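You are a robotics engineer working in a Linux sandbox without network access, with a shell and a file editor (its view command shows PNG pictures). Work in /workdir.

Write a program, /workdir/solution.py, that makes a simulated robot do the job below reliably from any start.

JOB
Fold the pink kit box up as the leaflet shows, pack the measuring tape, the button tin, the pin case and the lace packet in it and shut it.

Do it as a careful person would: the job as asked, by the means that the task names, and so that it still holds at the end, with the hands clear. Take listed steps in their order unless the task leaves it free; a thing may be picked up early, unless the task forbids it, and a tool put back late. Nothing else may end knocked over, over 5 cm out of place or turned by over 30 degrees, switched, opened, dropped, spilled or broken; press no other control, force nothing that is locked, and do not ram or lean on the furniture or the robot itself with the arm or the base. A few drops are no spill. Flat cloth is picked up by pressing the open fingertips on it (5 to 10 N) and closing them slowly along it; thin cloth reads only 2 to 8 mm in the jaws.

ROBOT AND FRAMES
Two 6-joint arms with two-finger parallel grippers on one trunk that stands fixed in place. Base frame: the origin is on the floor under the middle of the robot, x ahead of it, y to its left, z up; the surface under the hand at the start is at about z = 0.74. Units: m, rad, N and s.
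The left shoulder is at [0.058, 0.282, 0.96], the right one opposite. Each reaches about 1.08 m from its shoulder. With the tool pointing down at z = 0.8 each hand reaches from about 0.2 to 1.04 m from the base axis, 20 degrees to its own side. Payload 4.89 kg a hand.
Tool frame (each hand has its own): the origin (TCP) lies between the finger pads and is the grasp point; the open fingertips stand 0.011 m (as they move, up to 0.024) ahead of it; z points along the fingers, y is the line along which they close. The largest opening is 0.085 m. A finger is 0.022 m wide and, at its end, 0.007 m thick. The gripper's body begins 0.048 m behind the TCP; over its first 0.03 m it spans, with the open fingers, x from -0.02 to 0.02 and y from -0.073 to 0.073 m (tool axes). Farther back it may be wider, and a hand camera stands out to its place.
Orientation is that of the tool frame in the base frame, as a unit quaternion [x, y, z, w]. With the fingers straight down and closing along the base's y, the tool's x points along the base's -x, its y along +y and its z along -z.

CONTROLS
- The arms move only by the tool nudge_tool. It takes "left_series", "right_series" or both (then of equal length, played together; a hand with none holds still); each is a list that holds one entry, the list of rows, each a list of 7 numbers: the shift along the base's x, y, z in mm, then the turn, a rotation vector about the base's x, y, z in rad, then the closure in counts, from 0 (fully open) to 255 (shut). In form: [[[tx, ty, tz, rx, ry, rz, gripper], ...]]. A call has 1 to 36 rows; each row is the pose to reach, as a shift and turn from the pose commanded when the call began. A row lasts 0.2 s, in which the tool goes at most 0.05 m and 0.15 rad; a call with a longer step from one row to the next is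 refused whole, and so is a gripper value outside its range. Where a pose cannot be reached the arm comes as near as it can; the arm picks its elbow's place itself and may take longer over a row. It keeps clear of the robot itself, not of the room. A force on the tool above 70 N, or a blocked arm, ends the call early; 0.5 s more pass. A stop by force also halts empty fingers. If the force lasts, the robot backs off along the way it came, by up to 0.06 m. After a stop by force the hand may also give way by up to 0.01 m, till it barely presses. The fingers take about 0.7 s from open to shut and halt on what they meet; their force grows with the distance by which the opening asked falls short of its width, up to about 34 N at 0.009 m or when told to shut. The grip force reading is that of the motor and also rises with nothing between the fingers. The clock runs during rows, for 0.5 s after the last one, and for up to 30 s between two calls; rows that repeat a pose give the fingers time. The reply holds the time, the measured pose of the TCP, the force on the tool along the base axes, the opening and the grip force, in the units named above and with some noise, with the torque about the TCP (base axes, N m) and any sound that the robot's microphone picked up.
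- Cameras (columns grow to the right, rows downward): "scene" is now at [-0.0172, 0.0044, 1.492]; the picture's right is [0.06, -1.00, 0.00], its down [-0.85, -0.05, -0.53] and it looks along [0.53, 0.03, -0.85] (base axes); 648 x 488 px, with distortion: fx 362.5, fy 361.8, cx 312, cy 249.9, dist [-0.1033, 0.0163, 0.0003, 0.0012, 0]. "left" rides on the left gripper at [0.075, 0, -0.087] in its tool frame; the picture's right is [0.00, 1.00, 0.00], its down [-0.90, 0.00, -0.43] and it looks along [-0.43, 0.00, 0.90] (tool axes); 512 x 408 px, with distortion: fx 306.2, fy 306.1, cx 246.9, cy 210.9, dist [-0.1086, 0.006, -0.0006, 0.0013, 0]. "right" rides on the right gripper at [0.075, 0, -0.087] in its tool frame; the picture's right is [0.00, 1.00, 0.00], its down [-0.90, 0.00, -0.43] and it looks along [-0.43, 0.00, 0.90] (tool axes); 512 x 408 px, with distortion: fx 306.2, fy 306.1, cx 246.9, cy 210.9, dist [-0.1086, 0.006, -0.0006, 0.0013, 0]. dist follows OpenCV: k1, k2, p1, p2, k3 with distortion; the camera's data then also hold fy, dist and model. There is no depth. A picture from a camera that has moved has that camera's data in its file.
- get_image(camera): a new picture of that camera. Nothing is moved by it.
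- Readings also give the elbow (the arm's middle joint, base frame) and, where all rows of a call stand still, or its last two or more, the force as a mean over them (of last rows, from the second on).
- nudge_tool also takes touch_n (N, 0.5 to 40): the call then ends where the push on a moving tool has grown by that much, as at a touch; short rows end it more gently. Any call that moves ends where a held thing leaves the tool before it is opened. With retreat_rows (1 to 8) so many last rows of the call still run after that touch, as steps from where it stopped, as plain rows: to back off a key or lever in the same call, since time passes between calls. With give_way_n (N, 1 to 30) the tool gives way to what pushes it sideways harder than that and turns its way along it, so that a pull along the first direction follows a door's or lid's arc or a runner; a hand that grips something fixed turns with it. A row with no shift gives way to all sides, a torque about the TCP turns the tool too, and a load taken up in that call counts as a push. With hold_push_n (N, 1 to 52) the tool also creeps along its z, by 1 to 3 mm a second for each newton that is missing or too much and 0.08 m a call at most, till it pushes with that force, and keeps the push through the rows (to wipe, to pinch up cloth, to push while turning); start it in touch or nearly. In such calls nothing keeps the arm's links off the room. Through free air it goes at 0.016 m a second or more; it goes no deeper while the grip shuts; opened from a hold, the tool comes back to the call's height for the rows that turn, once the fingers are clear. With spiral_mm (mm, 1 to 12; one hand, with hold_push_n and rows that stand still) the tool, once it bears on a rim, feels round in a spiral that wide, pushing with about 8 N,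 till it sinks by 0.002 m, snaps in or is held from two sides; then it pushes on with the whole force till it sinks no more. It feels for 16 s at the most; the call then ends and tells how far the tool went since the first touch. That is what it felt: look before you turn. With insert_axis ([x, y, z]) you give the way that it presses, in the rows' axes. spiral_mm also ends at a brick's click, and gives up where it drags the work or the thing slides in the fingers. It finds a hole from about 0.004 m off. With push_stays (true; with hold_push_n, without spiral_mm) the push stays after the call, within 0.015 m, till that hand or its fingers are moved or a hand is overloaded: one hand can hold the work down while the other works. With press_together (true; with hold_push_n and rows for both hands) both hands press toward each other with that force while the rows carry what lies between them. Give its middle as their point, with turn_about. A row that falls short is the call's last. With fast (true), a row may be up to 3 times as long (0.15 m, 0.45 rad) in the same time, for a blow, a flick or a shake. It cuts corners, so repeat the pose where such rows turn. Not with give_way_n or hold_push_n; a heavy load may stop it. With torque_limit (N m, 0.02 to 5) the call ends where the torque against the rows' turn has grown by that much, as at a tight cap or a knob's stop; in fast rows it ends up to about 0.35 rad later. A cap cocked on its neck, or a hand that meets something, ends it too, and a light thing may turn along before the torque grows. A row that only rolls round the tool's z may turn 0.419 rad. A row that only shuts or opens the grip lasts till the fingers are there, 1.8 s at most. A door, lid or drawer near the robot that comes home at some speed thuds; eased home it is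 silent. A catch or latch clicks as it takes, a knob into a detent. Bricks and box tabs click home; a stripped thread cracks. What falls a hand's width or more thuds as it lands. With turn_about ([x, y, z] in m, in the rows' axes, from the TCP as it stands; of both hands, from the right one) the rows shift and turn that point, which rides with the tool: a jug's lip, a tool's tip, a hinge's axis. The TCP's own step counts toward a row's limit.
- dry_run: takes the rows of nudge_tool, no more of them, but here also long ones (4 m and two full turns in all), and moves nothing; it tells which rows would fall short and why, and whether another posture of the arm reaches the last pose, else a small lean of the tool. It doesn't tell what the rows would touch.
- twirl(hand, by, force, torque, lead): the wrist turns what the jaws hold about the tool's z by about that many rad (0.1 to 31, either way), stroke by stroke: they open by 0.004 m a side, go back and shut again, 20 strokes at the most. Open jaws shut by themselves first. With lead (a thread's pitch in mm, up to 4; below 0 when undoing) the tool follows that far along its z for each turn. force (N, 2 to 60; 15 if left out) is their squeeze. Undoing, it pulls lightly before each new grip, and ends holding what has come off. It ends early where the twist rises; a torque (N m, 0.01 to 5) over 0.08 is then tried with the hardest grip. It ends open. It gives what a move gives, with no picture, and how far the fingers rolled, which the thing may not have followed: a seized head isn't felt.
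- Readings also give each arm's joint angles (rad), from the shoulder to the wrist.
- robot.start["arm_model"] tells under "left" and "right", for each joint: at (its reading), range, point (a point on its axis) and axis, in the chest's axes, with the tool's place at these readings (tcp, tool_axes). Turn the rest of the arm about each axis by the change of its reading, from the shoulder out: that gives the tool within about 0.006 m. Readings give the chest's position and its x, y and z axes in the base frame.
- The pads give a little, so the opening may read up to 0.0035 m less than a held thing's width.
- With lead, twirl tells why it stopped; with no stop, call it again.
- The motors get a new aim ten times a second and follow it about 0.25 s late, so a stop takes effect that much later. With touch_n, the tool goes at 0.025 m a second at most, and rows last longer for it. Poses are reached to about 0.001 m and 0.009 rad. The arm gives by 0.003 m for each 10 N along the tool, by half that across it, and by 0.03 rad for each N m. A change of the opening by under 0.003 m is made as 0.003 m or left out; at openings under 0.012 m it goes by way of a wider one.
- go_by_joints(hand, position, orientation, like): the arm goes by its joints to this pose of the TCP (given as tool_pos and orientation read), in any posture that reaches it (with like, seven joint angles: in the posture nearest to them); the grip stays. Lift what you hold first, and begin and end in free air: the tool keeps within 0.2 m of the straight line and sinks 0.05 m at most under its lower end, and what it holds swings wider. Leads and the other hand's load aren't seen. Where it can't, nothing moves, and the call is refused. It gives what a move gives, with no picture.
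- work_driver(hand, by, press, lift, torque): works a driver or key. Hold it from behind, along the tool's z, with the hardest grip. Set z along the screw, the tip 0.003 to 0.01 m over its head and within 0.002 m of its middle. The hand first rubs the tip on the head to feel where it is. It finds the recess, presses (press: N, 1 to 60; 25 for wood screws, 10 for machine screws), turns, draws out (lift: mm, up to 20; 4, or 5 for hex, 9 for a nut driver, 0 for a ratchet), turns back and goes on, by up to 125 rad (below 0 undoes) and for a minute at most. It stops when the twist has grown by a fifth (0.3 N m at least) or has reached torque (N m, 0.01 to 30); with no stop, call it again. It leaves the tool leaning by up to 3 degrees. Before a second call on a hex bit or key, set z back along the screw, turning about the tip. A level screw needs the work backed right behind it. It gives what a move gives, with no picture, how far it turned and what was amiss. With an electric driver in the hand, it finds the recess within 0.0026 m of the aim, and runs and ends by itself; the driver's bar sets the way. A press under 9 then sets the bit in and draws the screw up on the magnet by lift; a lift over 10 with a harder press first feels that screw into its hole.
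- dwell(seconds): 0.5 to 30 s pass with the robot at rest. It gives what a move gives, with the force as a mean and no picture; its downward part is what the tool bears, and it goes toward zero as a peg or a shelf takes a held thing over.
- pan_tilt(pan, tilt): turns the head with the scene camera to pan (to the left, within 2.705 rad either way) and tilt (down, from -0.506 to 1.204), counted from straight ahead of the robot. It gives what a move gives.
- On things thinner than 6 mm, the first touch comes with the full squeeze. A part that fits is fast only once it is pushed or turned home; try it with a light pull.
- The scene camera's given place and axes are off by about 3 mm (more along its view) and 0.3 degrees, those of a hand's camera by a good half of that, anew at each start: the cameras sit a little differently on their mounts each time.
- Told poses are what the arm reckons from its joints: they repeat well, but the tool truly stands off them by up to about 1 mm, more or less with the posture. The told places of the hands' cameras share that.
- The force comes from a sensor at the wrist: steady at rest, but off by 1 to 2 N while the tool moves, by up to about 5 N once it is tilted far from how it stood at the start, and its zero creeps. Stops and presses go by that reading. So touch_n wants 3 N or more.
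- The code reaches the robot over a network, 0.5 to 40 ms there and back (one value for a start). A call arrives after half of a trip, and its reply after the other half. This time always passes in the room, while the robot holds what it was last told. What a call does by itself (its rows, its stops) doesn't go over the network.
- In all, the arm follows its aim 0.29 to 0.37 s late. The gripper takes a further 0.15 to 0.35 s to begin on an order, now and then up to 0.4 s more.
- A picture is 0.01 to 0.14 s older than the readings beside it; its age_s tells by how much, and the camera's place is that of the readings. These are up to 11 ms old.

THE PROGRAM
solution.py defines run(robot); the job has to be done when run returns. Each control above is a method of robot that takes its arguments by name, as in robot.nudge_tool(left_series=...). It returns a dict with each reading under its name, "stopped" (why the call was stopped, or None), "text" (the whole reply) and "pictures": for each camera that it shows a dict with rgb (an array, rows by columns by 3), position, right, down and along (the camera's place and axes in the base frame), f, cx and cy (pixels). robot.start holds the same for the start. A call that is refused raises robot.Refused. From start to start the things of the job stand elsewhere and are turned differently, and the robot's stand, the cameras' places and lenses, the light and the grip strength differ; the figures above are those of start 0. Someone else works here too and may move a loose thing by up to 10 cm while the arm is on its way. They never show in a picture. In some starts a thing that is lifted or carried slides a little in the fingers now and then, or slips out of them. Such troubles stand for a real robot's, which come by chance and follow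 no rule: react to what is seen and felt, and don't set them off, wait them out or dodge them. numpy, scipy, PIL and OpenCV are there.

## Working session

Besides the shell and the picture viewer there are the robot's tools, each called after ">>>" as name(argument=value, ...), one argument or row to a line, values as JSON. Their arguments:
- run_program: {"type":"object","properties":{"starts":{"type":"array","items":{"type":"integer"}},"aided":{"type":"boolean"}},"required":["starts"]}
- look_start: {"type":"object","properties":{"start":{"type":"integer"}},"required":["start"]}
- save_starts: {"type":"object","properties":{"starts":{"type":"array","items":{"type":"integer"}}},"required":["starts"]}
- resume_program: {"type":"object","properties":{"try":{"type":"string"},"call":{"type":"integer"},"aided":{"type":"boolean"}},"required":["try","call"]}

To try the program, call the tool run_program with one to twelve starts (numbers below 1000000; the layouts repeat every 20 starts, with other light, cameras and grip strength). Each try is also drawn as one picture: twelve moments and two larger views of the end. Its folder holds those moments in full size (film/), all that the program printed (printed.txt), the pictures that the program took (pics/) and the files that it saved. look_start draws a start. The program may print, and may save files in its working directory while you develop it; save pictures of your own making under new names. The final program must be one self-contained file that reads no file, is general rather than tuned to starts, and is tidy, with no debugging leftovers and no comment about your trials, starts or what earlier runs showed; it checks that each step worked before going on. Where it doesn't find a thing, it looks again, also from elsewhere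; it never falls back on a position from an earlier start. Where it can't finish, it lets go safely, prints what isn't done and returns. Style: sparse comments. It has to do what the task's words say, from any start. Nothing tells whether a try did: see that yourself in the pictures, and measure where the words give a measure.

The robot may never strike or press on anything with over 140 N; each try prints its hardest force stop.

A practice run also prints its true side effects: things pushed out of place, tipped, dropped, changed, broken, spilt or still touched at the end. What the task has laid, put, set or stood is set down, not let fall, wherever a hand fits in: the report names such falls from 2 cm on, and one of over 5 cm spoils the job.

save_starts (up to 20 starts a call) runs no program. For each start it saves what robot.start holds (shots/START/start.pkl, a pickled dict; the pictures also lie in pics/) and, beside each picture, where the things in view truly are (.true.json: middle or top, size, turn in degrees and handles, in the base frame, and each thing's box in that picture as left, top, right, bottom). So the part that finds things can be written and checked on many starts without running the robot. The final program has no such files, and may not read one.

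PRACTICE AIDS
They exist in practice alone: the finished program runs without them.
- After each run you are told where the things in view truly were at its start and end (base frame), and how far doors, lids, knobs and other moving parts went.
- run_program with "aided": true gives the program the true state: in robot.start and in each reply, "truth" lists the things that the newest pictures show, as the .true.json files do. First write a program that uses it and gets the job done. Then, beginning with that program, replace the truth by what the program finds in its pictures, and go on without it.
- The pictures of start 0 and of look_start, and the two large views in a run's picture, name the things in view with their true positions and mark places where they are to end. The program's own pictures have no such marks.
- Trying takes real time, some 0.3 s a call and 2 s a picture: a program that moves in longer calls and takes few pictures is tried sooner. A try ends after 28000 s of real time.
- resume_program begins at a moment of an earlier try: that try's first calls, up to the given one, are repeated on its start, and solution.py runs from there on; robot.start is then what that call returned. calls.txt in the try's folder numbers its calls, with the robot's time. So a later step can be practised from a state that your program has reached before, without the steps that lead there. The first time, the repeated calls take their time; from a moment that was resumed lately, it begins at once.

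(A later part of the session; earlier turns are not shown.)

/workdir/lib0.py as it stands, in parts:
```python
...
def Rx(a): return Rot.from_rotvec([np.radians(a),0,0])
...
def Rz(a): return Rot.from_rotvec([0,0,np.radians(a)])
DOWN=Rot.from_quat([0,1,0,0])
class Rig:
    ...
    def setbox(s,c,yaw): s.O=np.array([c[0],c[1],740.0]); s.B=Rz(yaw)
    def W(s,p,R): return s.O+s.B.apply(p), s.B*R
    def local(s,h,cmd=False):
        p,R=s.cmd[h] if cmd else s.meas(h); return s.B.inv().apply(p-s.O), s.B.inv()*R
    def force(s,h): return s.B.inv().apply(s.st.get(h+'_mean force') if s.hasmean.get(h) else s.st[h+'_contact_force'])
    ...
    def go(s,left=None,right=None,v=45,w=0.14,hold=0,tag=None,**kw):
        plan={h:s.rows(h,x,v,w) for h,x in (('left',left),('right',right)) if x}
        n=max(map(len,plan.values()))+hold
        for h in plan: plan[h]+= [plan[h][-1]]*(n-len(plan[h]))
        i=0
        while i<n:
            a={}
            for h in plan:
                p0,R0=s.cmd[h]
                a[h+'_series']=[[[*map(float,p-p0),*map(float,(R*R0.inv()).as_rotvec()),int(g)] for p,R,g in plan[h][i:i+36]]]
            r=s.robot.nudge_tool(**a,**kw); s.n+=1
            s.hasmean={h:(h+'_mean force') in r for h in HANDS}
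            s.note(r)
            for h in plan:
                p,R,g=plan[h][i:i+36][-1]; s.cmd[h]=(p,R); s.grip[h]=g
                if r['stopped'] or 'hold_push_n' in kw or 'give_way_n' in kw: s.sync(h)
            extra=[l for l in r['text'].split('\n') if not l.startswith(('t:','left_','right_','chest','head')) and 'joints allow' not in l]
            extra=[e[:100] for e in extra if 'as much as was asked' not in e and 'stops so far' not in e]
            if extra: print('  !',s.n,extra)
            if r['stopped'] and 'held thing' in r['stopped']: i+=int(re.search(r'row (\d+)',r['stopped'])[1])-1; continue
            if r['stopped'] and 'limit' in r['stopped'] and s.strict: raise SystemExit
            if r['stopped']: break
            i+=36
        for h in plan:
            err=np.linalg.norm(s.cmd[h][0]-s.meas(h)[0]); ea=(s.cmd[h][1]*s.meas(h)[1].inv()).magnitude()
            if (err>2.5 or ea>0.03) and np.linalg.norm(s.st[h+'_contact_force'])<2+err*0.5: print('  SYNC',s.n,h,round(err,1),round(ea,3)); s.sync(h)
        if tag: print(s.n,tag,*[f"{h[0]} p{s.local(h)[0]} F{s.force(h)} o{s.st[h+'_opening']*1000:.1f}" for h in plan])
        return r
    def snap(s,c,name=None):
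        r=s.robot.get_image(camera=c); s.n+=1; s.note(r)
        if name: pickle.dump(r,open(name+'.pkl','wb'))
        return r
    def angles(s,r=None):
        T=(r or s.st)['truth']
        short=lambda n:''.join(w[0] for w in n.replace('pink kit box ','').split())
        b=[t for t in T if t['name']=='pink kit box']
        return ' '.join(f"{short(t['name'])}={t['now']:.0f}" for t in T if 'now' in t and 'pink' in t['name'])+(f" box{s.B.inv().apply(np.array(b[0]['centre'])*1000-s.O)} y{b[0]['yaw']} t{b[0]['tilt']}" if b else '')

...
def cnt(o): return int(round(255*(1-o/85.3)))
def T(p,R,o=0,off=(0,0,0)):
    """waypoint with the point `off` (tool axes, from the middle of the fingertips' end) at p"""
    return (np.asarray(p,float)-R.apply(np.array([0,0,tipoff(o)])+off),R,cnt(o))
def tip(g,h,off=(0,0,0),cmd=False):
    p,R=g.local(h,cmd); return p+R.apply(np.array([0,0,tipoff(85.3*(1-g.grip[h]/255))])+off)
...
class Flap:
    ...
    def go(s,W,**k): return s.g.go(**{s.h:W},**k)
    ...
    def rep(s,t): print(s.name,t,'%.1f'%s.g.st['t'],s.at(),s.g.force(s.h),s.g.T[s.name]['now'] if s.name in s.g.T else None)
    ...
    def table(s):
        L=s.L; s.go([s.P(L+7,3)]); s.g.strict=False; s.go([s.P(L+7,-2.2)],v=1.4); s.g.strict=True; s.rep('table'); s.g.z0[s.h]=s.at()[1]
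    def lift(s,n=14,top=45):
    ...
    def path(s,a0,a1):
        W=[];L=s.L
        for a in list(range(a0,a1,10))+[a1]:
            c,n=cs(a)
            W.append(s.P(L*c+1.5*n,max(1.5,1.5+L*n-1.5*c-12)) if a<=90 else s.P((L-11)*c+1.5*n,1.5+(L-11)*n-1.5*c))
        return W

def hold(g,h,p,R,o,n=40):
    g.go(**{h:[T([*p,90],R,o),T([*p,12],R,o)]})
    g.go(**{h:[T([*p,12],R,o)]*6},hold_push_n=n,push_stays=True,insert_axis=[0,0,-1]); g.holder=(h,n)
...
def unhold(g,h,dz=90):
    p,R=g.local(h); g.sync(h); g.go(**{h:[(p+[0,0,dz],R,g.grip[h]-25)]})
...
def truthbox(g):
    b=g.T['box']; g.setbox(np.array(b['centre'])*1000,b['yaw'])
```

View /workdir/pics/a.png

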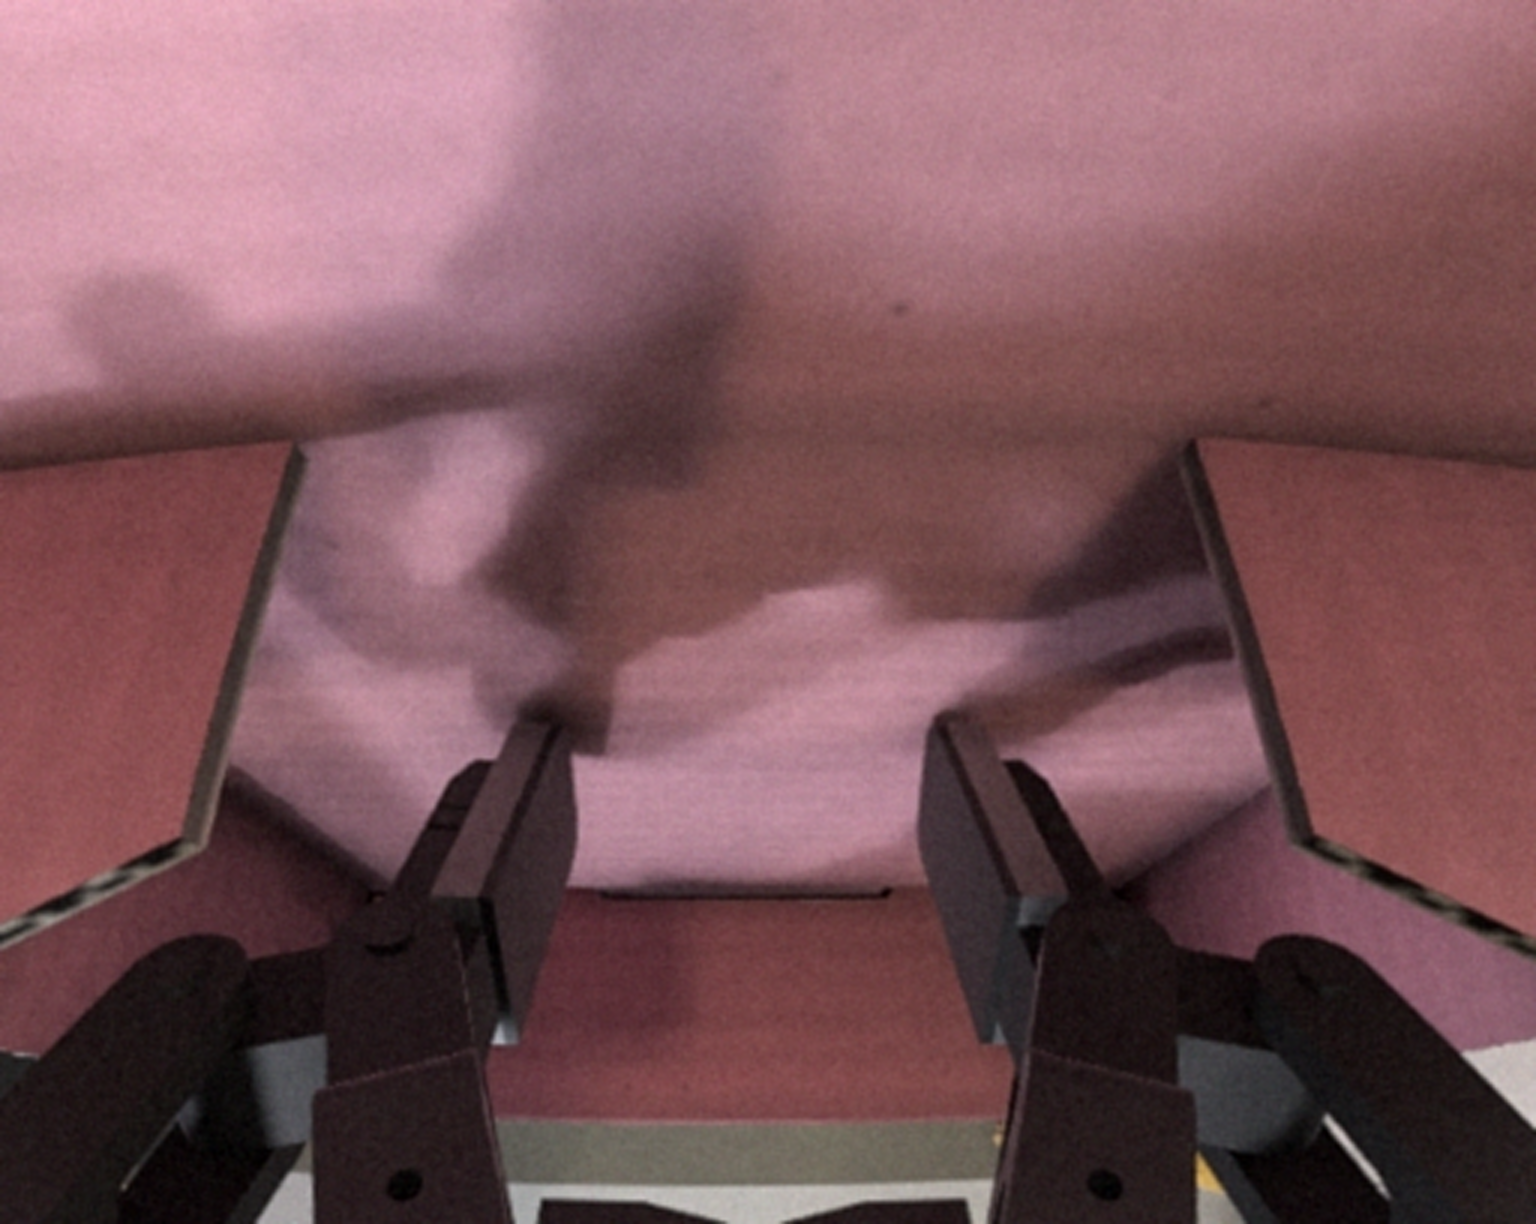

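```bash
cd /workdir; cat > e.py <<'EOF'
def run(robot):
    g=Rig(robot); g.setbox([457.5,212],5.0); g.grip={'left':cnt(50),'right':255}; g.holder=('left',40)
    f=Flap(g,'right','front wall',(0,-182),(0,-1),100.5,Rz(90)*DOWN); f.O=0
    g.cmd['right']=g.W(*f.P(-36-0.8,19)[:2]); f.rep('start')
    def ang(t): print(t,g.n,[g.T[k]['now'] for k in ('front wall','wall top','inner wall')],tip(g,'right',(11,0,0)),g.force('right'),g.st['left_contact_force'])
    R=Rx(-10)*Rz(90)*DOWN
    P=lambda y,z:T([0,y,z],R,0,(11,0,0))
    f.go([f.P(-44,17),P(-54,13),P(-53,9),P(-64,9),P(-73,9)],v=3); ang('push')
    for y in (-76,-78,-80,-82,-84):
        f.go([P(y,9)],v=3); ang('push')
        if g.T['wall top']['now']>82: break
    f.go([P(-60,12),f.P(-45,80)]); ang('up')
    r=g.snap('left','a'); print(g.angles()) 
    if g.T['wall top']['now']<82: return
    unhold(g,'left'); truthbox(g); print('calls',g.n)
    RH=Rx(35)*Rz(90)*DOWN; LH=Rx(-35)*Rz(-90)*DOWN
    g.go(left=[T([0,100,110],LH,50),T([0,268,60],LH,50)])
    hold(g,'left',(0,268),LH,50,40)
    def wing(h,name,sg,y):
        f=Flap(g,h,name,(sg*127.5,y),(sg,0),40,DOWN)
        f.go([f.P(47,90)])
        f.table()
        f.lift()
        f.go(f.path(91,168),v=10,hold=20); f.rep('over')
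        f.go(f.path(70,168)[::-2]+[f.P(25,70)],v=20); f.rep('rest'); print(g.n,g.angles())
    wing('right','left lid wing',-1,203)
    g.go(right=[T([0,140,120],RH,60)])
    unhold(g,'left'); truthbox(g)
    g.go(left=[T([60,268,110],Rx(-15)*Rz(-45)*DOWN,40),T([135,230,100],DOWN,40)])
    hold(g,'right',(0,160),RH,60,40); print('held',g.n)
    wing('left','right lid wing',1,230)
    RF=Rz(-90)*DOWN
    g.go(left=[T([0,345,80],RF,40)])
    unhold(g,'right',30); truthbox(g)
    g.go(right=[T([0,205,30],RH,60),T([0,205,12],RH,60)])
    g.go(right=[T([0,205,12],RH,60)]*6,hold_push_n=40,push_stays=True,insert_axis=[0,0,-1]); print('held',g.n)
    f=Flap(g,'left','lid flap',(0,323),(0,1),40,RF)
    f.table(); f.lift(n=15)
    f.go(f.path(91,175),v=10,hold=20); f.rep('over')
    f.go(f.path(70,175)[::-2]+[f.P(25,70)],v=20); f.rep('rest'); print(g.n,g.angles())
EOF
python3 - <<'EOF'
s=open('/workdir/lib0.py').read()
s=s.replace("            if r['stopped'] and 'limit'","            if 'out of reach' in r['text'] and s.strict: raise SystemExit\n            if r['stopped'] and 'limit'")
open('/workdir/lib0.py','w').write(s)
EOF
cat lib0.py e.py > solution.py
```

```text
(no output)
```

>>> resume_program(
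  try="030_start0",
  call=57,
  aided=true,
)

```text
start 0: the program ran to its end; ended at 140 s after 8 calls; force stops 0; side effects: kit box is still touched; picture: runs/036_start0/film.png
truly, at the start (base frame, m): pink kit box middle [0.457, 0.212, 0.741], turned 5.0 degrees; measuring tape middle [0.346, -0.138, 0.752], turned -74.0 degrees; pink kit box inside top [0.456, 0.214, 0.743], turned 5.0 degrees; button tin middle [0.424, -0.147, 0.754], turned -102.0 degrees; pin case middle [0.498, -0.147, 0.753], turned -90.0 degrees; lace packet middle [0.572, -0.154, 0.752], turned -97.0 degrees; pink kit box right side middle [0.572, 0.222, 0.741], turned to 0.0 degrees (shut 90.0, open 0.0); pink kit box right back ear middle [0.562, 0.327, 0.741], turned to 0.0 degrees (shut 90.0, open 0.0); box leaflet middle [0.796, 0.115, 0.873], turned -98.0 degrees; pink kit box right front ear middle [0.581, 0.115, 0.741], turned to -0.0 degrees (shut 90.0, open 0.0); pink kit box right lid wing middle [0.543, 0.43, 0.741], turned to 0.0 degrees (shut 90.0, open 0.0); folded yellow t-shirt middle [0.612, -0.445, 0.771], turned -89.0 degrees; pink kit box back wall middle [0.447, 0.317, 0.741], turned to -0.0 degrees (shut 90.0, open 0.0); notions tray middle [0.46, -0.146, 0.745], turned -94.0 degrees; folded yellow t-shirt middle [0.622, -0.441, 0.75], turned -91.0 degrees; pink kit box front wall middle [0.466, 0.107, 0.741], turned to -0.0 degrees (shut 90.0, open 0.0)
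truly, at the end (base frame, m): pink kit box middle [0.459, 0.21, 0.741], turned 5.0 degrees; measuring tape middle [0.346, -0.138, 0.752], turned -74.0 degrees; pink kit box inside top [0.459, 0.212, 0.743], turned 5.0 degrees; button tin middle [0.424, -0.147, 0.754], turned -102.0 degrees; pin case middle [0.498, -0.147, 0.753], turned -90.0 degrees; lace packet middle [0.572, -0.154, 0.752], turned -97.0 degrees; pink kit box wall top middle [0.466, 0.132, 0.79], turned to 78.2 degrees (shut 90.0, open 0.0); pink kit box back wall middle [0.449, 0.315, 0.742], turned to 0.4 degrees (shut 90.0, open 0.0); pink kit box inner wall middle [0.465, 0.136, 0.767], turned to 100.8 degrees (shut 90.0, open 0.0); pink kit box right back ear middle [0.516, 0.296, 0.765], turned to 85.0 degrees (shut 90.0, open 0.0); pink kit box left back ear middle [0.387, 0.285, 0.765], turned to 84.8 degrees (shut 90.0, open 0.0); pink kit box front wall middle [0.466, 0.129, 0.766], turned to 89.5 degrees (shut 90.0, open 0.0); pink kit box right side middle [0.55, 0.218, 0.766], turned to 89.9 degrees (shut 90.0, open 0.0); pink kit box left side middle [0.368, 0.202, 0.766], turned to 90.0 degrees (shut 90.0, open 0.0); pink kit box lid middle [0.44, 0.415, 0.742], turned to -0.4 degrees (shut 90.0, open 0.0); pink kit box left lid wing middle [0.335, 0.409, 0.742], turned to 0.1 degrees (shut 90.0, open 0.0)
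truly, parts that move: pink kit box right side turns from 90 (shut) to 0 (open) degrees: 0 at the start, 0 to 90.1 on the way, 89.9 at the end; pink kit box right back ear turns from 90 (shut) to 0 (open) degrees: 0 at the start, 0 to 85 on the way, 85 at the end; pink kit box right front ear turns from 90 (shut) to 0 (open) degrees: -0 at the start, -0 to -0 on the way, -0 at the end; pink kit box right lid wing turns from 90 (shut) to 0 (open) degrees: 0 at the start, 0 to 0 on the way, 0 at the end; pink kit box back wall turns from 90 (shut) to 0 (open) degrees: -0 at the start, -0 to 0.4 on the way, 0.4 at the end; pink kit box front wall turns from 90 (shut) to 0 (open) degrees: -0 at the start, -0 to 89.8 on the way, 89.5 at the end; pink kit box inner wall turns from 90 (shut) to 0 (open) degrees: 61.8 at the start, 61.8 to 107.2 on the way, 100.8 at the end; pink kit box wall top turns from 90 (shut) to 0 (open) degrees: 97 at the start, 69.9 to 97 on the way, 78.2 at the end
front wall start 130.1 [-41.8  19.6] [ 0.7 12.5 -0.4] 88.7
push 1 [88.6, 80.6, 86.2] [  0.3 -66.4  11. ] [ 0.7 18.2  2.2] [-2.2, -8.6, 41.1]
push 2 [88.9, 75.7, 94.1] [ -0.2 -69.   11.1] [ 0.3 19.5  2.8] [-1.7, -9.2, 40.9]
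push 3 [89.1, 72.9, 99.3] [  0.  -70.4  10.9] [-0.1 19.5  3. ] [-1.7, -9.5, 41.0]
push 4 [89.6, 69.9, 106.9] [  0.  -73.8  11. ] [-0.7 16.9  3.2] [-1.7, -9.6, 40.6]
push 5 [89.8, 73.0, 107.2] [  0.2 -76.   10.7] [-0.1 12.   0.5] [-2.9, -8.2, 42.8]
push 6 [89.8, 74.8, 105.5] [  0.3 -76.2  10.3] [-0.1 20.6  0.1] [-1.9, -10.2, 41.0]
up 7 [89.5, 78.2, 100.8] [  0.5 -58.8  80.2] [-0.3  0.3 -0.2] [-2.3, -8.0, 41.1]
wt=78 bw=0 iw=101 rbe=85 lbe=85 fw=90 rs=90 ls=90 l=-0 llw=0 box[ 1.3 -2.1  1. ] y5.0 t0
```

```bash
cd /workdir; python3 - <<'EOF'
s=open('e.py').read()
a=s.index("    f.go([f.P(-44,17)"); b=s.index("    if g.T['wall top']['now']<82: return")
s=s[:a]+'''    f.go([f.P(-44,17),P(-54,12),P(-53,8),P(-64,8),P(-73,8),P(-84,8)],v=3); ang('push')
    f.go([P(-60,12),f.P(-45,70),f.P(-14.5,70),f.P(-14.5,56)]); ang('up')
    for z in (50,47,44,41):
        f.go([f.P(-14.5,z)],v=3); ang('press')
        if g.T['wall top']['now']>88: break
    f.go([f.P(-14.5,80)]); ang('up')
    r=g.snap('left','a'); print(g.angles())
'''+s[b:]
open('e.py','w').write(s)
EOF
cat lib0.py e.py > solution.py
```

```text
(no output)
```

>>> resume_program(
  try="030_start0",
  call=57,
  aided=true,
)

```text
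start 0: the program ran to its end; ended at 151 s after 13 calls; force stops 0; side effects: kit box lid is still touched; picture: runs/037_start0/film.png
truly, at the start (base frame, m): pink kit box middle [0.457, 0.212, 0.741], turned 5.0 degrees; measuring tape middle [0.346, -0.138, 0.752], turned -74.0 degrees; pink kit box inside top [0.456, 0.214, 0.743], turned 5.0 degrees; button tin middle [0.424, -0.147, 0.754], turned -102.0 degrees; pin case middle [0.498, -0.147, 0.753], turned -90.0 degrees; lace packet middle [0.572, -0.154, 0.752], turned -97.0 degrees; pink kit box right side middle [0.572, 0.222, 0.741], turned to 0.0 degrees (shut 90.0, open 0.0); pink kit box right back ear middle [0.562, 0.327, 0.741], turned to 0.0 degrees (shut 90.0, open 0.0); box leaflet middle [0.796, 0.115, 0.873], turned -98.0 degrees; pink kit box right front ear middle [0.581, 0.115, 0.741], turned to -0.0 degrees (shut 90.0, open 0.0); pink kit box right lid wing middle [0.543, 0.43, 0.741], turned to 0.0 degrees (shut 90.0, open 0.0); folded yellow t-shirt middle [0.612, -0.445, 0.771], turned -89.0 degrees; pink kit box back wall middle [0.447, 0.317, 0.741], turned to -0.0 degrees (shut 90.0, open 0.0); notions tray middle [0.46, -0.146, 0.745], turned -94.0 degrees; folded yellow t-shirt middle [0.622, -0.441, 0.75], turned -91.0 degrees; pink kit box front wall middle [0.466, 0.107, 0.741], turned to -0.0 degrees (shut 90.0, open 0.0)
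truly, at the end (base frame, m): pink kit box middle [0.459, 0.211, 0.741], turned 5.0 degrees; pink kit box inside top [0.459, 0.212, 0.743], turned 5.0 degrees; pink kit box lid flap middle [0.432, 0.512, 0.741], turned to 0.3 degrees (shut 90.0, open 0.0); pink kit box lid middle [0.44, 0.416, 0.741], turned to -0.1 degrees (shut 90.0, open 0.0); pink kit box left back ear middle [0.387, 0.285, 0.765], turned to 84.8 degrees (shut 90.0, open 0.0); pink kit box right lid wing middle [0.545, 0.429, 0.741], turned to 0.2 degrees (shut 90.0, open 0.0); pink kit box left lid wing middle [0.335, 0.41, 0.741], turned to 0.2 degrees (shut 90.0, open 0.0); pink kit box back wall middle [0.449, 0.316, 0.741], turned to -0.0 degrees (shut 90.0, open 0.0); pink kit box left side middle [0.368, 0.202, 0.766], turned to 90.0 degrees (shut 90.0, open 0.0); pink kit box right back ear middle [0.516, 0.297, 0.765], turned to 84.9 degrees (shut 90.0, open 0.0); pink kit box wall top middle [0.466, 0.132, 0.79], turned to 88.3 degrees (shut 90.0, open 0.0); pink kit box inner wall middle [0.466, 0.136, 0.766], turned to 90.9 degrees (shut 90.0, open 0.0); pink kit box right side middle [0.55, 0.219, 0.766], turned to 89.9 degrees (shut 90.0, open 0.0); pink kit box front wall middle [0.466, 0.129, 0.766], turned to 89.4 degrees (shut 90.0, open 0.0); crank tray middle [0.66, 0.735, 0.748], turned -90.0 degrees; winding cone middle [0.708, 0.687, 0.786], turned -90.0 degrees
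truly, parts that move: pink kit box right side turns from 90 (shut) to 0 (open) degrees: 0 at the start, 0 to 90.1 on the way, 89.9 at the end; pink kit box right back ear turns from 90 (shut) to 0 (open) degrees: 0 at the start, 0 to 85 on the way, 84.9 at the end; pink kit box right front ear turns from 90 (shut) to 0 (open) degrees: -0 at the start, -0 to -0 on the way, -0 at the end; pink kit box right lid wing turns from 90 (shut) to 0 (open) degrees: 0 at the start, 0 to 0.2 on the way, 0.2 at the end; pink kit box back wall turns from 90 (shut) to 0 (open) degrees: -0 at the start, -0 to 0.4 on the way, -0 at the end; pink kit box front wall turns from 90 (shut) to 0 (open) degrees: -0 at the start, -0 to 90.5 on the way, 89.4 at the end; pink kit box inner wall turns from 90 (shut) to 0 (open) degrees: 61.8 at the start, 61.8 to 106.3 on the way, 90.9 at the end; pink kit box wall top turns from 90 (shut) to 0 (open) degrees: 97 at the start, 73.9 to 97 on the way, 88.3 at the end
front wall start 130.1 [-41.8  19.6] [ 0.7 12.5 -0.4] 88.7
push 1 [89.8, 73.9, 106.3] [  0.6 -77.1  10.8] [-0.1 19.8  4. ] [-1.2, -10.3, 40.8]
up 2 [89.5, 79.7, 99.3] [  0.3 -89.6  56.5] [0.  0.  0.2] [-1.8, -10.1, 40.5]
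  ! 3 ['heard: click, click']
press 3 [89.5, 81.3, 97.7] [  0.7 -89.   51.8] [0.  0.3 4.5] [-1.5, -10.5, 40.6]
press 4 [89.5, 81.4, 97.7] [  0.6 -88.9  51.6] [-0.5 -0.2 10.5] [-1.3, -10.3, 40.3]
press 5 [89.8, 86.2, 92.9] [  0.6 -88.4  50.9] [-1.7 -0.2 15.2] [-1.3, -10.1, 40.2]
press 6 [90.5, 88.1, 91.0] [  0.6 -87.8  50.9] [-2.6 -0.4 20.4] [-1.1, -9.8, 40.0]
up 7 [89.4, 88.3, 90.9] [  0.3 -88.8  79.9] [-0.2 -0.1 -0.6] [-1.7, -9.6, 40.8]
wt=88 iw=91 fw=89 bw=0 rbe=85 lbe=85 rs=90 ls=90 l=-0 llw=0 box[ 1.3 -2.1  1. ] y5.0 t0
  SYNC 9 left 12.0 0.019
calls 9
  ! 13 ['right hand out of reach, approached as far as the arm can: row 10 (row 10: the arm would meet the ot']
```

```bash
cd /workdir; cp e.py e_wings.py; grep -l -i drag runs/*/solution.py; for i in runs/0*; do echo -n "$i: "; grep -o "box\[[^]]*\] y[-0-9.]*" $i/printed.txt | tail -1; echo; done | grep box
```

```text
runs/003_start0: box[ 0.5 -0.   1. ] y5.0
runs/004_start0: box[4.6 0.6 1. ] y6.0
runs/010_start0: box[1.7 1.9 1. ] y5.0
runs/011_start0: box[1.6 0.9 1. ] y5.0
runs/013_start0: box[1.7 1.9 1. ] y5.0
runs/014_start0: box[0.6 1.  1. ] y5.0
runs/015_start0: box[16.7  1.6  1. ] y5.0
runs/019_start0: box[ 4.5 -0.4  1. ] y4.0
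runs/021_start0: box[0. 0. 1.] y5.0
runs/026_start0: box[ 1.  -0.1  1. ] y6.0
runs/027_start0: box[0.6 0.9 1. ] y6.0
runs/028_start0: box[ 0.6 -4.1  1. ] y5.0
runs/029_start0: box[36.3 12.9  1. ] y16.0
runs/030_start0: box[0.1 1.  1. ] y5.0
runs/032_start0: box[ 2.1 -4.2  1. ] y5.0
runs/033_start0: box[ 1.4 -1.1  1. ] y5.0
runs/034_start0: box[ 1.1 -4.1  1. ] y5.0
runs/035_start0: box[ 1.4 -1.1  1. ] y5.0
runs/036_start0: box[ 1.3 -2.1  1. ] y5.0
runs/037_start0: box[ 1.3 -2.1  1. ] y5.0
```

```bash
cd /workdir; cat > e.py <<'EOF'
def dry(g,**W):
    a={}; n=max(map(len,W.values()))
    for h,L in W.items():
        p0,R0=g.cmd[h]; L=L+[L[-1]]*(n-len(L))
        a[h+'_series']=[[[*map(float,g.W(p,R)[0]-p0),*map(float,(g.W(p,R)[1]*R0.inv()).as_rotvec()),int(c)] for p,R,c in L]]
    return g.robot.dry_run(**a)
def run(robot):
    import time
    g=Rig(robot); g.setbox([0,0],0)
    r=dry(g,left=[T([300,430,200],DOWN,40),T([300,430,0],DOWN,40)]); print({k:v for k,v in r.items() if k!='truth'})
    r=dry(g,left=[T([400,430,200],DOWN,40),T([400,430,0],DOWN,40)]); print({k:v for k,v in r.items() if k!='truth'})
    r=dry(g,left=[T([400,430,200],DOWN,40),T([400,430,0],DOWN,40)],right=[T([400,330,200],DOWN,40),T([400,330,0],DOWN,40)]); print({k:v for k,v in r.items() if k!='truth'})
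    truthbox(g); print(g.angles())
    R=Rz(45)*DOWN
    g.go(left=[T([0,300,260],DOWN)],right=[T([0,50,200],R,70),T([0,50,12],R,70)],tag='above')
    g.go(right=[T([0,50,12],R,70)]*5,hold_push_n=10,insert_axis=[0,0,-1],tag='press'); print(g.angles())
    p,R=g.local('right')
    g.go(right=[(p+[0,-40,0],R)],v=6,hold_push_n=10,insert_axis=[0,0,-1],tag='drag'); print(g.angles())
    p,R=g.local('right')
    g.go(right=[(p+[-10,0,0],Rz(12)*R)],v=6,w=0.03,hold_push_n=10,insert_axis=[0,0,-1],tag='turn'); print(g.angles())
    p,R=g.local('right')
    g.go(right=[(p+[0,0,50],R)],tag='up'); print(g.angles())
EOF
cat lib0.py e.py > solution.py
```

```text
(no output)
```

>>> run_program(
  starts=[13],
  aided=true,
)

```text
start 13: the program ran to its end; ended at 13 s after 9 calls; force stops 0; side effects: none; picture: runs/038_start13/film.png
truly, at the start (base frame, m): pink kit box middle [0.393, 0.189, 0.741], turned -11.0 degrees; measuring tape middle [0.58, -0.141, 0.752], turned 118.0 degrees; pink kit box inside top [0.393, 0.191, 0.743], turned -11.0 degrees; button tin middle [0.501, -0.149, 0.754], turned 90.0 degrees; pin case middle [0.429, -0.164, 0.753], turned 102.0 degrees; lace packet middle [0.355, -0.173, 0.752], turned 95.0 degrees; box leaflet middle [0.673, 0.167, 0.873], turned -85.0 degrees; pink kit box right back ear middle [0.527, 0.27, 0.741], turned to 0.0 degrees (shut 90.0, open 0.0); pink kit box right lid wing middle [0.538, 0.374, 0.741], turned to 0.0 degrees (shut 90.0, open 0.0); pink kit box right side middle [0.506, 0.167, 0.741], turned to 0.0 degrees (shut 90.0, open 0.0); pink kit box back wall middle [0.414, 0.293, 0.741], turned to -0.0 degrees (shut 90.0, open 0.0); pink kit box lid middle [0.434, 0.392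, 0.741], turned to 0.0 degrees (shut 90.0, open 0.0); notions tray middle [0.466, -0.157, 0.745], turned 98.0 degrees; pink kit box lid flap middle [0.453, 0.486, 0.741], turned to 0.0 degrees (shut 90.0, open 0.0); folded yellow t-shirt middle [0.562, -0.445, 0.771], turned -89.0 degrees; pink kit box right front ear middle [0.485, 0.061, 0.741], turned to -0.0 degrees (shut 90.0, open 0.0)
truly, at the end (base frame, m): pink kit box middle [0.383, 0.161, 0.741], turned -10.0 degrees; measuring tape middle [0.58, -0.141, 0.752], turned 118.0 degrees; pink kit box inside top [0.383, 0.162, 0.743], turned -10.0 degrees; button tin middle [0.501, -0.149, 0.754], turned 90.0 degrees; pin case middle [0.429, -0.164, 0.753], turned 102.0 degrees; lace packet middle [0.355, -0.173, 0.752], turned 95.0 degrees; pink kit box back wall middle [0.401, 0.265, 0.741], turned to 0.0 degrees (shut 90.0, open 0.0); pink kit box left side middle [0.269, 0.181, 0.742], turned to 0.3 degrees (shut 90.0, open 0.0); pink kit box right side middle [0.496, 0.14, 0.742], turned to 0.2 degrees (shut 90.0, open 0.0); pink kit box left back ear middle [0.287, 0.284, 0.742], turned to 0.3 degrees (shut 90.0, open 0.0); pink kit box right back ear middle [0.515, 0.244, 0.742], turned to 0.2 degrees (shut 90.0, open 0.0); pink kit box front wall middle [0.364, 0.056, 0.742], turned to 0.2 degrees (shut 90.0, open 0.0); pink kit box lid middle [0.419, 0.364, 0.741], turned to -0.0 degrees (shut 90.0, open 0.0); pink kit box wall top middle [0.359, 0.029, 0.742], turned to -0.0 degrees (shut 90.0, open 0.0); pink kit box left front ear middle [0.25, 0.075, 0.742], turned to 0.0 degrees (shut 90.0, open 0.0); pink kit box right front ear middle [0.477, 0.034, 0.742], turned to -0.0 degrees (shut 90.0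, open 0.0)
truly, parts that move: pink kit box right back ear turns from 90 (shut) to 0 (open) degrees: 0 at the start, 0 to 0.2 on the way, 0.2 at the end; pink kit box right lid wing turns from 90 (shut) to 0 (open) degrees: 0 at the start, 0 to 0 on the way, 0 at the end; pink kit box right side turns from 90 (shut) to 0 (open) degrees: 0 at the start, 0 to 0.2 on the way, 0.2 at the end; pink kit box back wall turns from 90 (shut) to 0 (open) degrees: -0 at the start, -0 to 0.1 on the way, 0 at the end; pink kit box lid turns from 90 (shut) to 0 (open) degrees: 0 at the start, -0.1 to 0 on the way, -0 at the end; pink kit box lid flap turns from 90 (shut) to 0 (open) degrees: 0 at the start, 0 to 0 on the way, 0 at the end; pink kit box right front ear turns from 90 (shut) to 0 (open) degrees: -0 at the start, -0 to -0 on the way, -0 at the end; pink kit box left side turns from 90 (shut) to 0 (open) degrees: 0 at the start, 0 to 0.3 on the way, 0.3 at the end
{'stopped': None, 'text': "left hand would fall short: row 2 (row 2: the arm would meet the robot's body; short by 0.073 m and 0.0 rad; another posture of the arm reaches the last pose)", 'left hand would fall short': "row 2 (row 2: the arm would meet the robot's body; short by 0.073 m and 0.0 rad; another posture of the arm reaches the last pose)", 'pictures': {}}
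{'stopped': None, 'text': 'every row is in reach', 'every row is in reach': '', 'pictures': {}}
{'stopped': None, 'text': 'every row is in reach', 'every row is in reach': '', 'pictures': {}}
rbe=0 rlw=0 rs=0 bw=-0 l=0 lf=0 rfe=-0 box[0. 0. 1.] y-11.0 t0
1 above l p[  0.5 300.  283.9] F[ 0.  -0.1  0.1] o0.0 r p[ 0.4 49.9 28.4] F[-0.3  0.3 -0.2] o70.4
2 press r p[-0.1 50.6 18.8] F[-1.1 -2.1  8.9] o71.3
bw=0 ls=0 rs=0 lbe=0 rbe=0 fw=0 l=-0 wt=-0 llw=0 rlw=0 box[-0.2  1.   1. ] y-11.0 t0
3 drag r p[ 0.6 12.7 18.8] F[-0.2  4.8 11.1] o71.5
bw=0 rs=0 ls=0 rbe=0 lbe=0 fw=0 l=-0 wt=-0 rfe=-0 lfe=0 box[ -3.7 -28.2   1. ] y-11.0 t0
4 turn r p[-7.7  9.9 18.6] F[ 3.3 -1.4  9.7] o71.5
bw=0 ls=0 rs=0 lbe=0 rbe=0 fw=0 l=-0 wt=-0 lfe=0 rfe=-0 box[ -4.5 -29.4   1. ] y-10.0 t0
  ! 5 ['stopped in row 2 (right hand): the held thing left the tool; the commanded pose is now the measured ']
6 up r p[-8.   9.5 68.2] F[-0.3 -0.2 -0.4] o69.6
bw=0 ls=0 rs=0 lbe=0 rbe=0 fw=0 l=-0 wt=-0 lfe=0 rfe=-0 box[ -4.5 -29.4   1. ] y-10.0 t0
```

```bash
cd /workdir; cat >> lib0.py <<'EOF'
def dry(g,**W):
    a={}; n=max(map(len,W.values()))
    for h,L in W.items():
        p0,R0=g.cmd[h]; L=L+[L[-1]]*(n-len(L))
        a[h+'_series']=[[[*map(float,g.W(p,R)[0]-p0),*map(float,(g.W(p,R)[1]*R0.inv()).as_rotvec()),int(c)] for p,R,c in L]]
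    t=g.robot.dry_run(**a)['text']
    return '.' if 'every row' in t else 'o' if 'other arm' in t else 'b' if "robot's body" in t else 'r'
EOF
cat > e.py <<'EOF'
def run(robot):
    g=Rig(robot); g.setbox([0,0],0)
    for name,R,z in (('down0',DOWN,0),('down35',DOWN,35),('flap',Rz(-90)*DOWN,0),('hold',Rx(-35)*Rz(-90)*DOWN,3)):
        for y in (100,150,200,250,300,400,500):
            lo,hi=180,500
            while hi-lo>6:
                x=(lo+hi)/2
                if dry(g,left=[T([450,y,200],R,40),T([450,y,z],R,40),T([x,y,z],R,40)])=='.': hi=x
                else: lo=x
            print(name,y,hi,round(np.hypot(hi-60,y-420)),end=' | ')
        print()
    truthbox(g); print(g.angles())
    RL,RR=Rx(-15)*Rz(-90)*DOWN,Rx(15)*Rz(90)*DOWN
    def both(z,d=(0,0),a=0): 
        Q=Rz(a); d=np.array([*d,0])
        return dict(left=[T(Q.apply([0,55,z])+d,Q*RL,40)],right=[T(Q.apply([0,-150,z])+d,Q*RR,40)])
    g.go(**both(200)); g.go(**both(10),tag='above')
    g.go(**both(1),v=3,hold=1,tag='press'); g.go(**both(-1),v=3,hold=1,tag='press'); print(g.angles())
    g.go(**both(-1,(0,0),15),v=8,w=0.04,tag='turn'); print(g.angles())
    g.go(**both(-1,(-20,-10),15),v=8,w=0.04,tag='shift'); print(g.angles())
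    g.go(**both(-1,(-20,70),15),v=12,w=0.04,tag='shift'); print(g.angles())
    g.go(**both(40,(-20,70),15),tag='up'); print(g.angles())
EOF
cat lib0.py e.py > solution.py
```

```text
(no output)
```

>>> run_program(
  starts=[13],
  aided=true,
)

```text
start 13: the program ran to its end; ended at 16 s after 175 calls; force stops 1, the hardest at 70 N; side effects: kit box is still touched; kit box inner is still touched; picture: runs/039_start13/film.png
truly, at the start (base frame, m): pink kit box middle [0.393, 0.189, 0.741], turned -11.0 degrees; measuring tape middle [0.58, -0.141, 0.752], turned 118.0 degrees; pink kit box inside top [0.393, 0.191, 0.743], turned -11.0 degrees; button tin middle [0.501, -0.149, 0.754], turned 90.0 degrees; pin case middle [0.429, -0.164, 0.753], turned 102.0 degrees; lace packet middle [0.355, -0.173, 0.752], turned 95.0 degrees; box leaflet middle [0.673, 0.167, 0.873], turned -85.0 degrees; pink kit box right back ear middle [0.527, 0.27, 0.741], turned to 0.0 degrees (shut 90.0, open 0.0); pink kit box right lid wing middle [0.538, 0.374, 0.741], turned to 0.0 degrees (shut 90.0, open 0.0); pink kit box right side middle [0.506, 0.167, 0.741], turned to 0.0 degrees (shut 90.0, open 0.0); pink kit box back wall middle [0.414, 0.293, 0.741], turned to -0.0 degrees (shut 90.0, open 0.0); pink kit box lid middle [0.434, 0.392, 0.741], turned to 0.0 degrees (shut 90.0, open 0.0); notions tray middle [0.466, -0.157, 0.745], turned 98.0 degrees; pink kit box lid flap middle [0.453, 0.486, 0.741], turned to 0.0 degrees (shut 90.0, open 0.0); folded yellow t-shirt middle [0.562, -0.445, 0.771], turned -89.0 degrees; pink kit box right front ear middle [0.485, 0.061, 0.741], turned to -0.0 degrees (shut 90.0, open 0.0)
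truly, at the end (base frame, m): pink kit box middle [0.375, 0.2, 0.741], turned -4.0 degrees; measuring tape middle [0.58, -0.141, 0.752], turned 118.0 degrees; pink kit box inside top [0.375, 0.202, 0.743], turned -4.0 degrees; lace packet middle [0.355, -0.173, 0.752], turned 95.0 degrees; pink kit box inner wall middle [0.364, 0.041, 0.741], turned to 0.1 degrees (shut 90.0, open 0.0); pink kit box wall top middle [0.366, 0.067, 0.741], turned to -0.1 degrees (shut 90.0, open 0.0); pink kit box back wall middle [0.381, 0.306, 0.741], turned to 0.0 degrees (shut 90.0, open 0.0); pink kit box front wall middle [0.368, 0.095, 0.742], turned to -0.0 degrees (shut 90.0, open 0.0); pink kit box right front ear middle [0.483, 0.086, 0.742], turned to -0.0 degrees (shut 90.0, open 0.0); pink kit box left back ear middle [0.266, 0.313, 0.742], turned to 0.3 degrees (shut 90.0, open 0.0); pink kit box left side middle [0.259, 0.208, 0.742], turned to 0.3 degrees (shut 90.0, open 0.0); pink kit box right back ear middle [0.496, 0.298, 0.742], turned to 0.3 degrees (shut 90.0, open 0.0); pink kit box right side middle [0.49, 0.193, 0.742], turned to 0.3 degrees (shut 90.0, open 0.0); pink kit box left front ear middle [0.252, 0.101, 0.742], turned to -0.0 degrees (shut 90.0, open 0.0); pink kit box lid middle [0.388, 0.406, 0.742], turned to -0.0 degrees (shut 90.0, open 0.0); pink kit box left lid wing middle [0.283, 0.416, 0.742], turned to 0.0 degrees (shut 90.0, open 0.0)
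truly, parts that move: pink kit box right back ear turns from 90 (shut) to 0 (open) degrees: 0 at the start, 0 to 0.3 on the way, 0.3 at the end; pink kit box right lid wing turns from 90 (shut) to 0 (open) degrees: 0 at the start, 0 to 0 on the way, 0 at the end; pink kit box right side turns from 90 (shut) to 0 (open) degrees: 0 at the start, 0 to 0.3 on the way, 0.3 at the end; pink kit box back wall turns from 90 (shut) to 0 (open) degrees: -0 at the start, -0 to 0.1 on the way, 0 at the end; pink kit box lid turns from 90 (shut) to 0 (open) degrees: 0 at the start, -0.1 to 0 on the way, -0 at the end; pink kit box lid flap turns from 90 (shut) to 0 (open) degrees: 0 at the start, 0 to 0 on the way, 0 at the end; pink kit box right front ear turns from 90 (shut) to 0 (open) degrees: -0 at the start, -0 to -0 on the way, -0 at the end; pink kit box inner wall turns from 90 (shut) to 0 (open) degrees: 0 at the start, 0 to 0.3 on the way, 0.1 at the end
down0 100 185.0 344 | down0 150 185.0 298 | down0 200 225.0 275 | down0 250 275.0 274 | down0 300 310.0 277 | down0 400 335.0 276 | down0 500 325.0 277 | 
down35 100 185.0 344 | down35 150 185.0 298 | down35 200 210.0 266 | down35 250 265.0 266 | down35 300 295.0 264 | down35 400 325.0 266 | down35 500 315.0 267 | 
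flap 100 235.0 365 | flap 150 235.0 322 | flap 200 235.0 281 | flap 250 275.0 274 | flap 300 310.0 277 | flap 400 335.0 276 | flap 500 325.0 277 | 
hold 100 290.0 394 | hold 150 315.0 371 | hold 200 330.0 348 | hold 250 335.0 323 | hold 300 335.0 300 | hold 400 290.0 231 | hold 500 240.0 197 | 
rbe=0 rlw=0 rs=0 bw=-0 l=0 lf=0 rfe=-0 box[0. 0. 1.] y-11.0 t0
2 above l p[-0.3 60.6 32.3] F[ 0.3 -0.3  0.3] o40.5 r p[   0.4 -155.3   32.1] F[-0.4  0.4 -0.8] o40.5
3 press l p[-0.4 60.9 27.1] F[-2.4  1.  15.6] o42.4 r p[   0.5 -155.4   27.4] F[-1.7 -0.3 10.3] o40.7
4 press l p[-0.4 60.9 26.9] F[-2.1 -0.7 18.3] o42.4 r p[   0.2 -154.8   26.6] F[-0.1  1.2 11.9] o42.0
iw=0 wt=-0 bw=0 fw=-0 lbe=0 rfe=-0 rbe=0 lfe=-0 ls=0 rs=0 box[0. 0. 1.] y-11.0 t0
5 turn l p[-12.9  59.4  26.7] F[ 6.8 -0.2 15.4] o42.0 r p[  38.6 -150.2   26.9] F[-9.2  0.3 15.4] o42.4
iw=0 wt=-0 bw=0 fw=-0 rfe=0 lbe=0 ls=0 rbe=0 rs=0 l=-0 box[-2.2  0.6  1. ] y-6.0 t0
6 shift l p[-32.5  50.9  26.3] F[ 6.3  3.7 15.3] o42.0 r p[  23.1 -159.    26.8] F[ 3.8  1.8 12.5] o41.6
iw=0 wt=-0 bw=0 fw=-0 rfe=0 lbe=0 ls=0 rbe=0 rs=0 lfe=0 box[-16.9  -7.4   1. ] y-4.0 t0
  ! 7 ['stopped in row 4 (right hand): the force on the tool passed its limit at 70 N (the readings are from']
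```

```bash
cd /workdir; cat >> lib0.py <<'EOF'
RH=Rx(35)*Rz(90)*DOWN; LH=Rx(-35)*Rz(-90)*DOWN; RF=Rz(-90)*DOWN
def carry(g,h,p,R,c,yaw):
    g.go(**{h:[T([*p,90],R,36),T([*p,18],R,36)]}); q=g.local(h,True)
    g.go(**{h:[(*q,255)]},tag='grip')
    O0,y0=g.O.copy(),g.B.as_rotvec()[2]*180/np.pi; W=[]
    for k in np.linspace(0,1,5)[1:]:
        B=Rz(y0+(yaw-y0)*k); O=O0+(np.array([*c,740])-O0)*k
        W.append((g.B.inv().apply(O+B.apply(q[0])-g.O),g.B.inv()*B*q[1],255))
    g.go(**{h:W},v=20,w=0.08,tag='moved'); g.setbox(c,yaw)
    g.go(**{h:[(*q,cnt(36))]}); g.go(**{h:[T([*p,90],R,36)]}); print(g.angles())
EOF
cat > e.py <<'EOF'
def run(robot):
    g=Rig(robot); g.setbox([457.5,212],5.0); g.grip={'left':cnt(50),'right':255}; g.holder=('left',40)
    f=Flap(g,'right','front wall',(0,-182),(0,-1),100.5,Rz(90)*DOWN); f.O=0
    g.cmd['right']=g.W(*f.P(-36-0.8,19)[:2])
    R=Rx(-10)*Rz(90)*DOWN
    P=lambda y,z:T([0,y,z],R,0,(11,0,0))
    f.go([f.P(-44,17),P(-54,12),P(-53,8),P(-64,8),P(-73,8),P(-84,8)],v=3)
    f.go([P(-60,12),f.P(-45,70),f.P(-14.5,70),f.P(-14.5,56)])
    f.go([f.P(-14.5,41)],v=3)
    f.go([f.P(-14.5,80)]); print(g.angles())
    unhold(g,'left'); truthbox(g)
    g.go(left=[T([0,150,160],Rx(-15)*Rz(-45)*DOWN,40)])
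    carry(g,'right',(0,-77.5),DOWN,(490,110),0); truthbox(g)
    g.go(left=[T([-135,232,100],DOWN,40)],right=[T([0,60,120],Rx(15)*Rz(60)*DOWN,60),T([0,160,120],RH,60)])
    hold(g,'right',(0,160),RH,60,40); print('held',g.n)
    def wing(h,name,sg,y,peak):
        f=Flap(g,h,name,(sg*127.5,y),(sg,0),40,DOWN)
        f.go([f.P(47,70)])
        f.table()
        f.lift()
        f.go(f.path(91,peak),v=10,hold=20); f.rep('over')
        f.go(f.path(70,peak)[::-2]+[f.P(25,70)],v=20); f.rep('rest'); print(g.n,g.angles())
    wing('left','left lid wing',-1,230,168)
    wing('left','right lid wing',1,230,178)
    g.go(left=[T([0,345,80],RF,40)])
    unhold(g,'right',30); truthbox(g)
    g.go(right=[T([0,205,30],RH,60),T([0,205,12],RH,60)])
    g.go(right=[T([0,205,12],RH,60)]*6,hold_push_n=40,push_stays=True,insert_axis=[0,0,-1]); print('held',g.n)
    f=Flap(g,'left','lid flap',(0,323),(0,1),40,RF)
    f.table(); f.lift(n=15)
    f.go(f.path(91,168),v=10,hold=10); f.rep('over')
    f.go(f.path(70,168)[::-2]+[f.P(25,70)],v=20); f.rep('rest'); print(g.n,g.angles())
EOF
cat lib0.py e.py > solution.py
```

```text
(no output)
```

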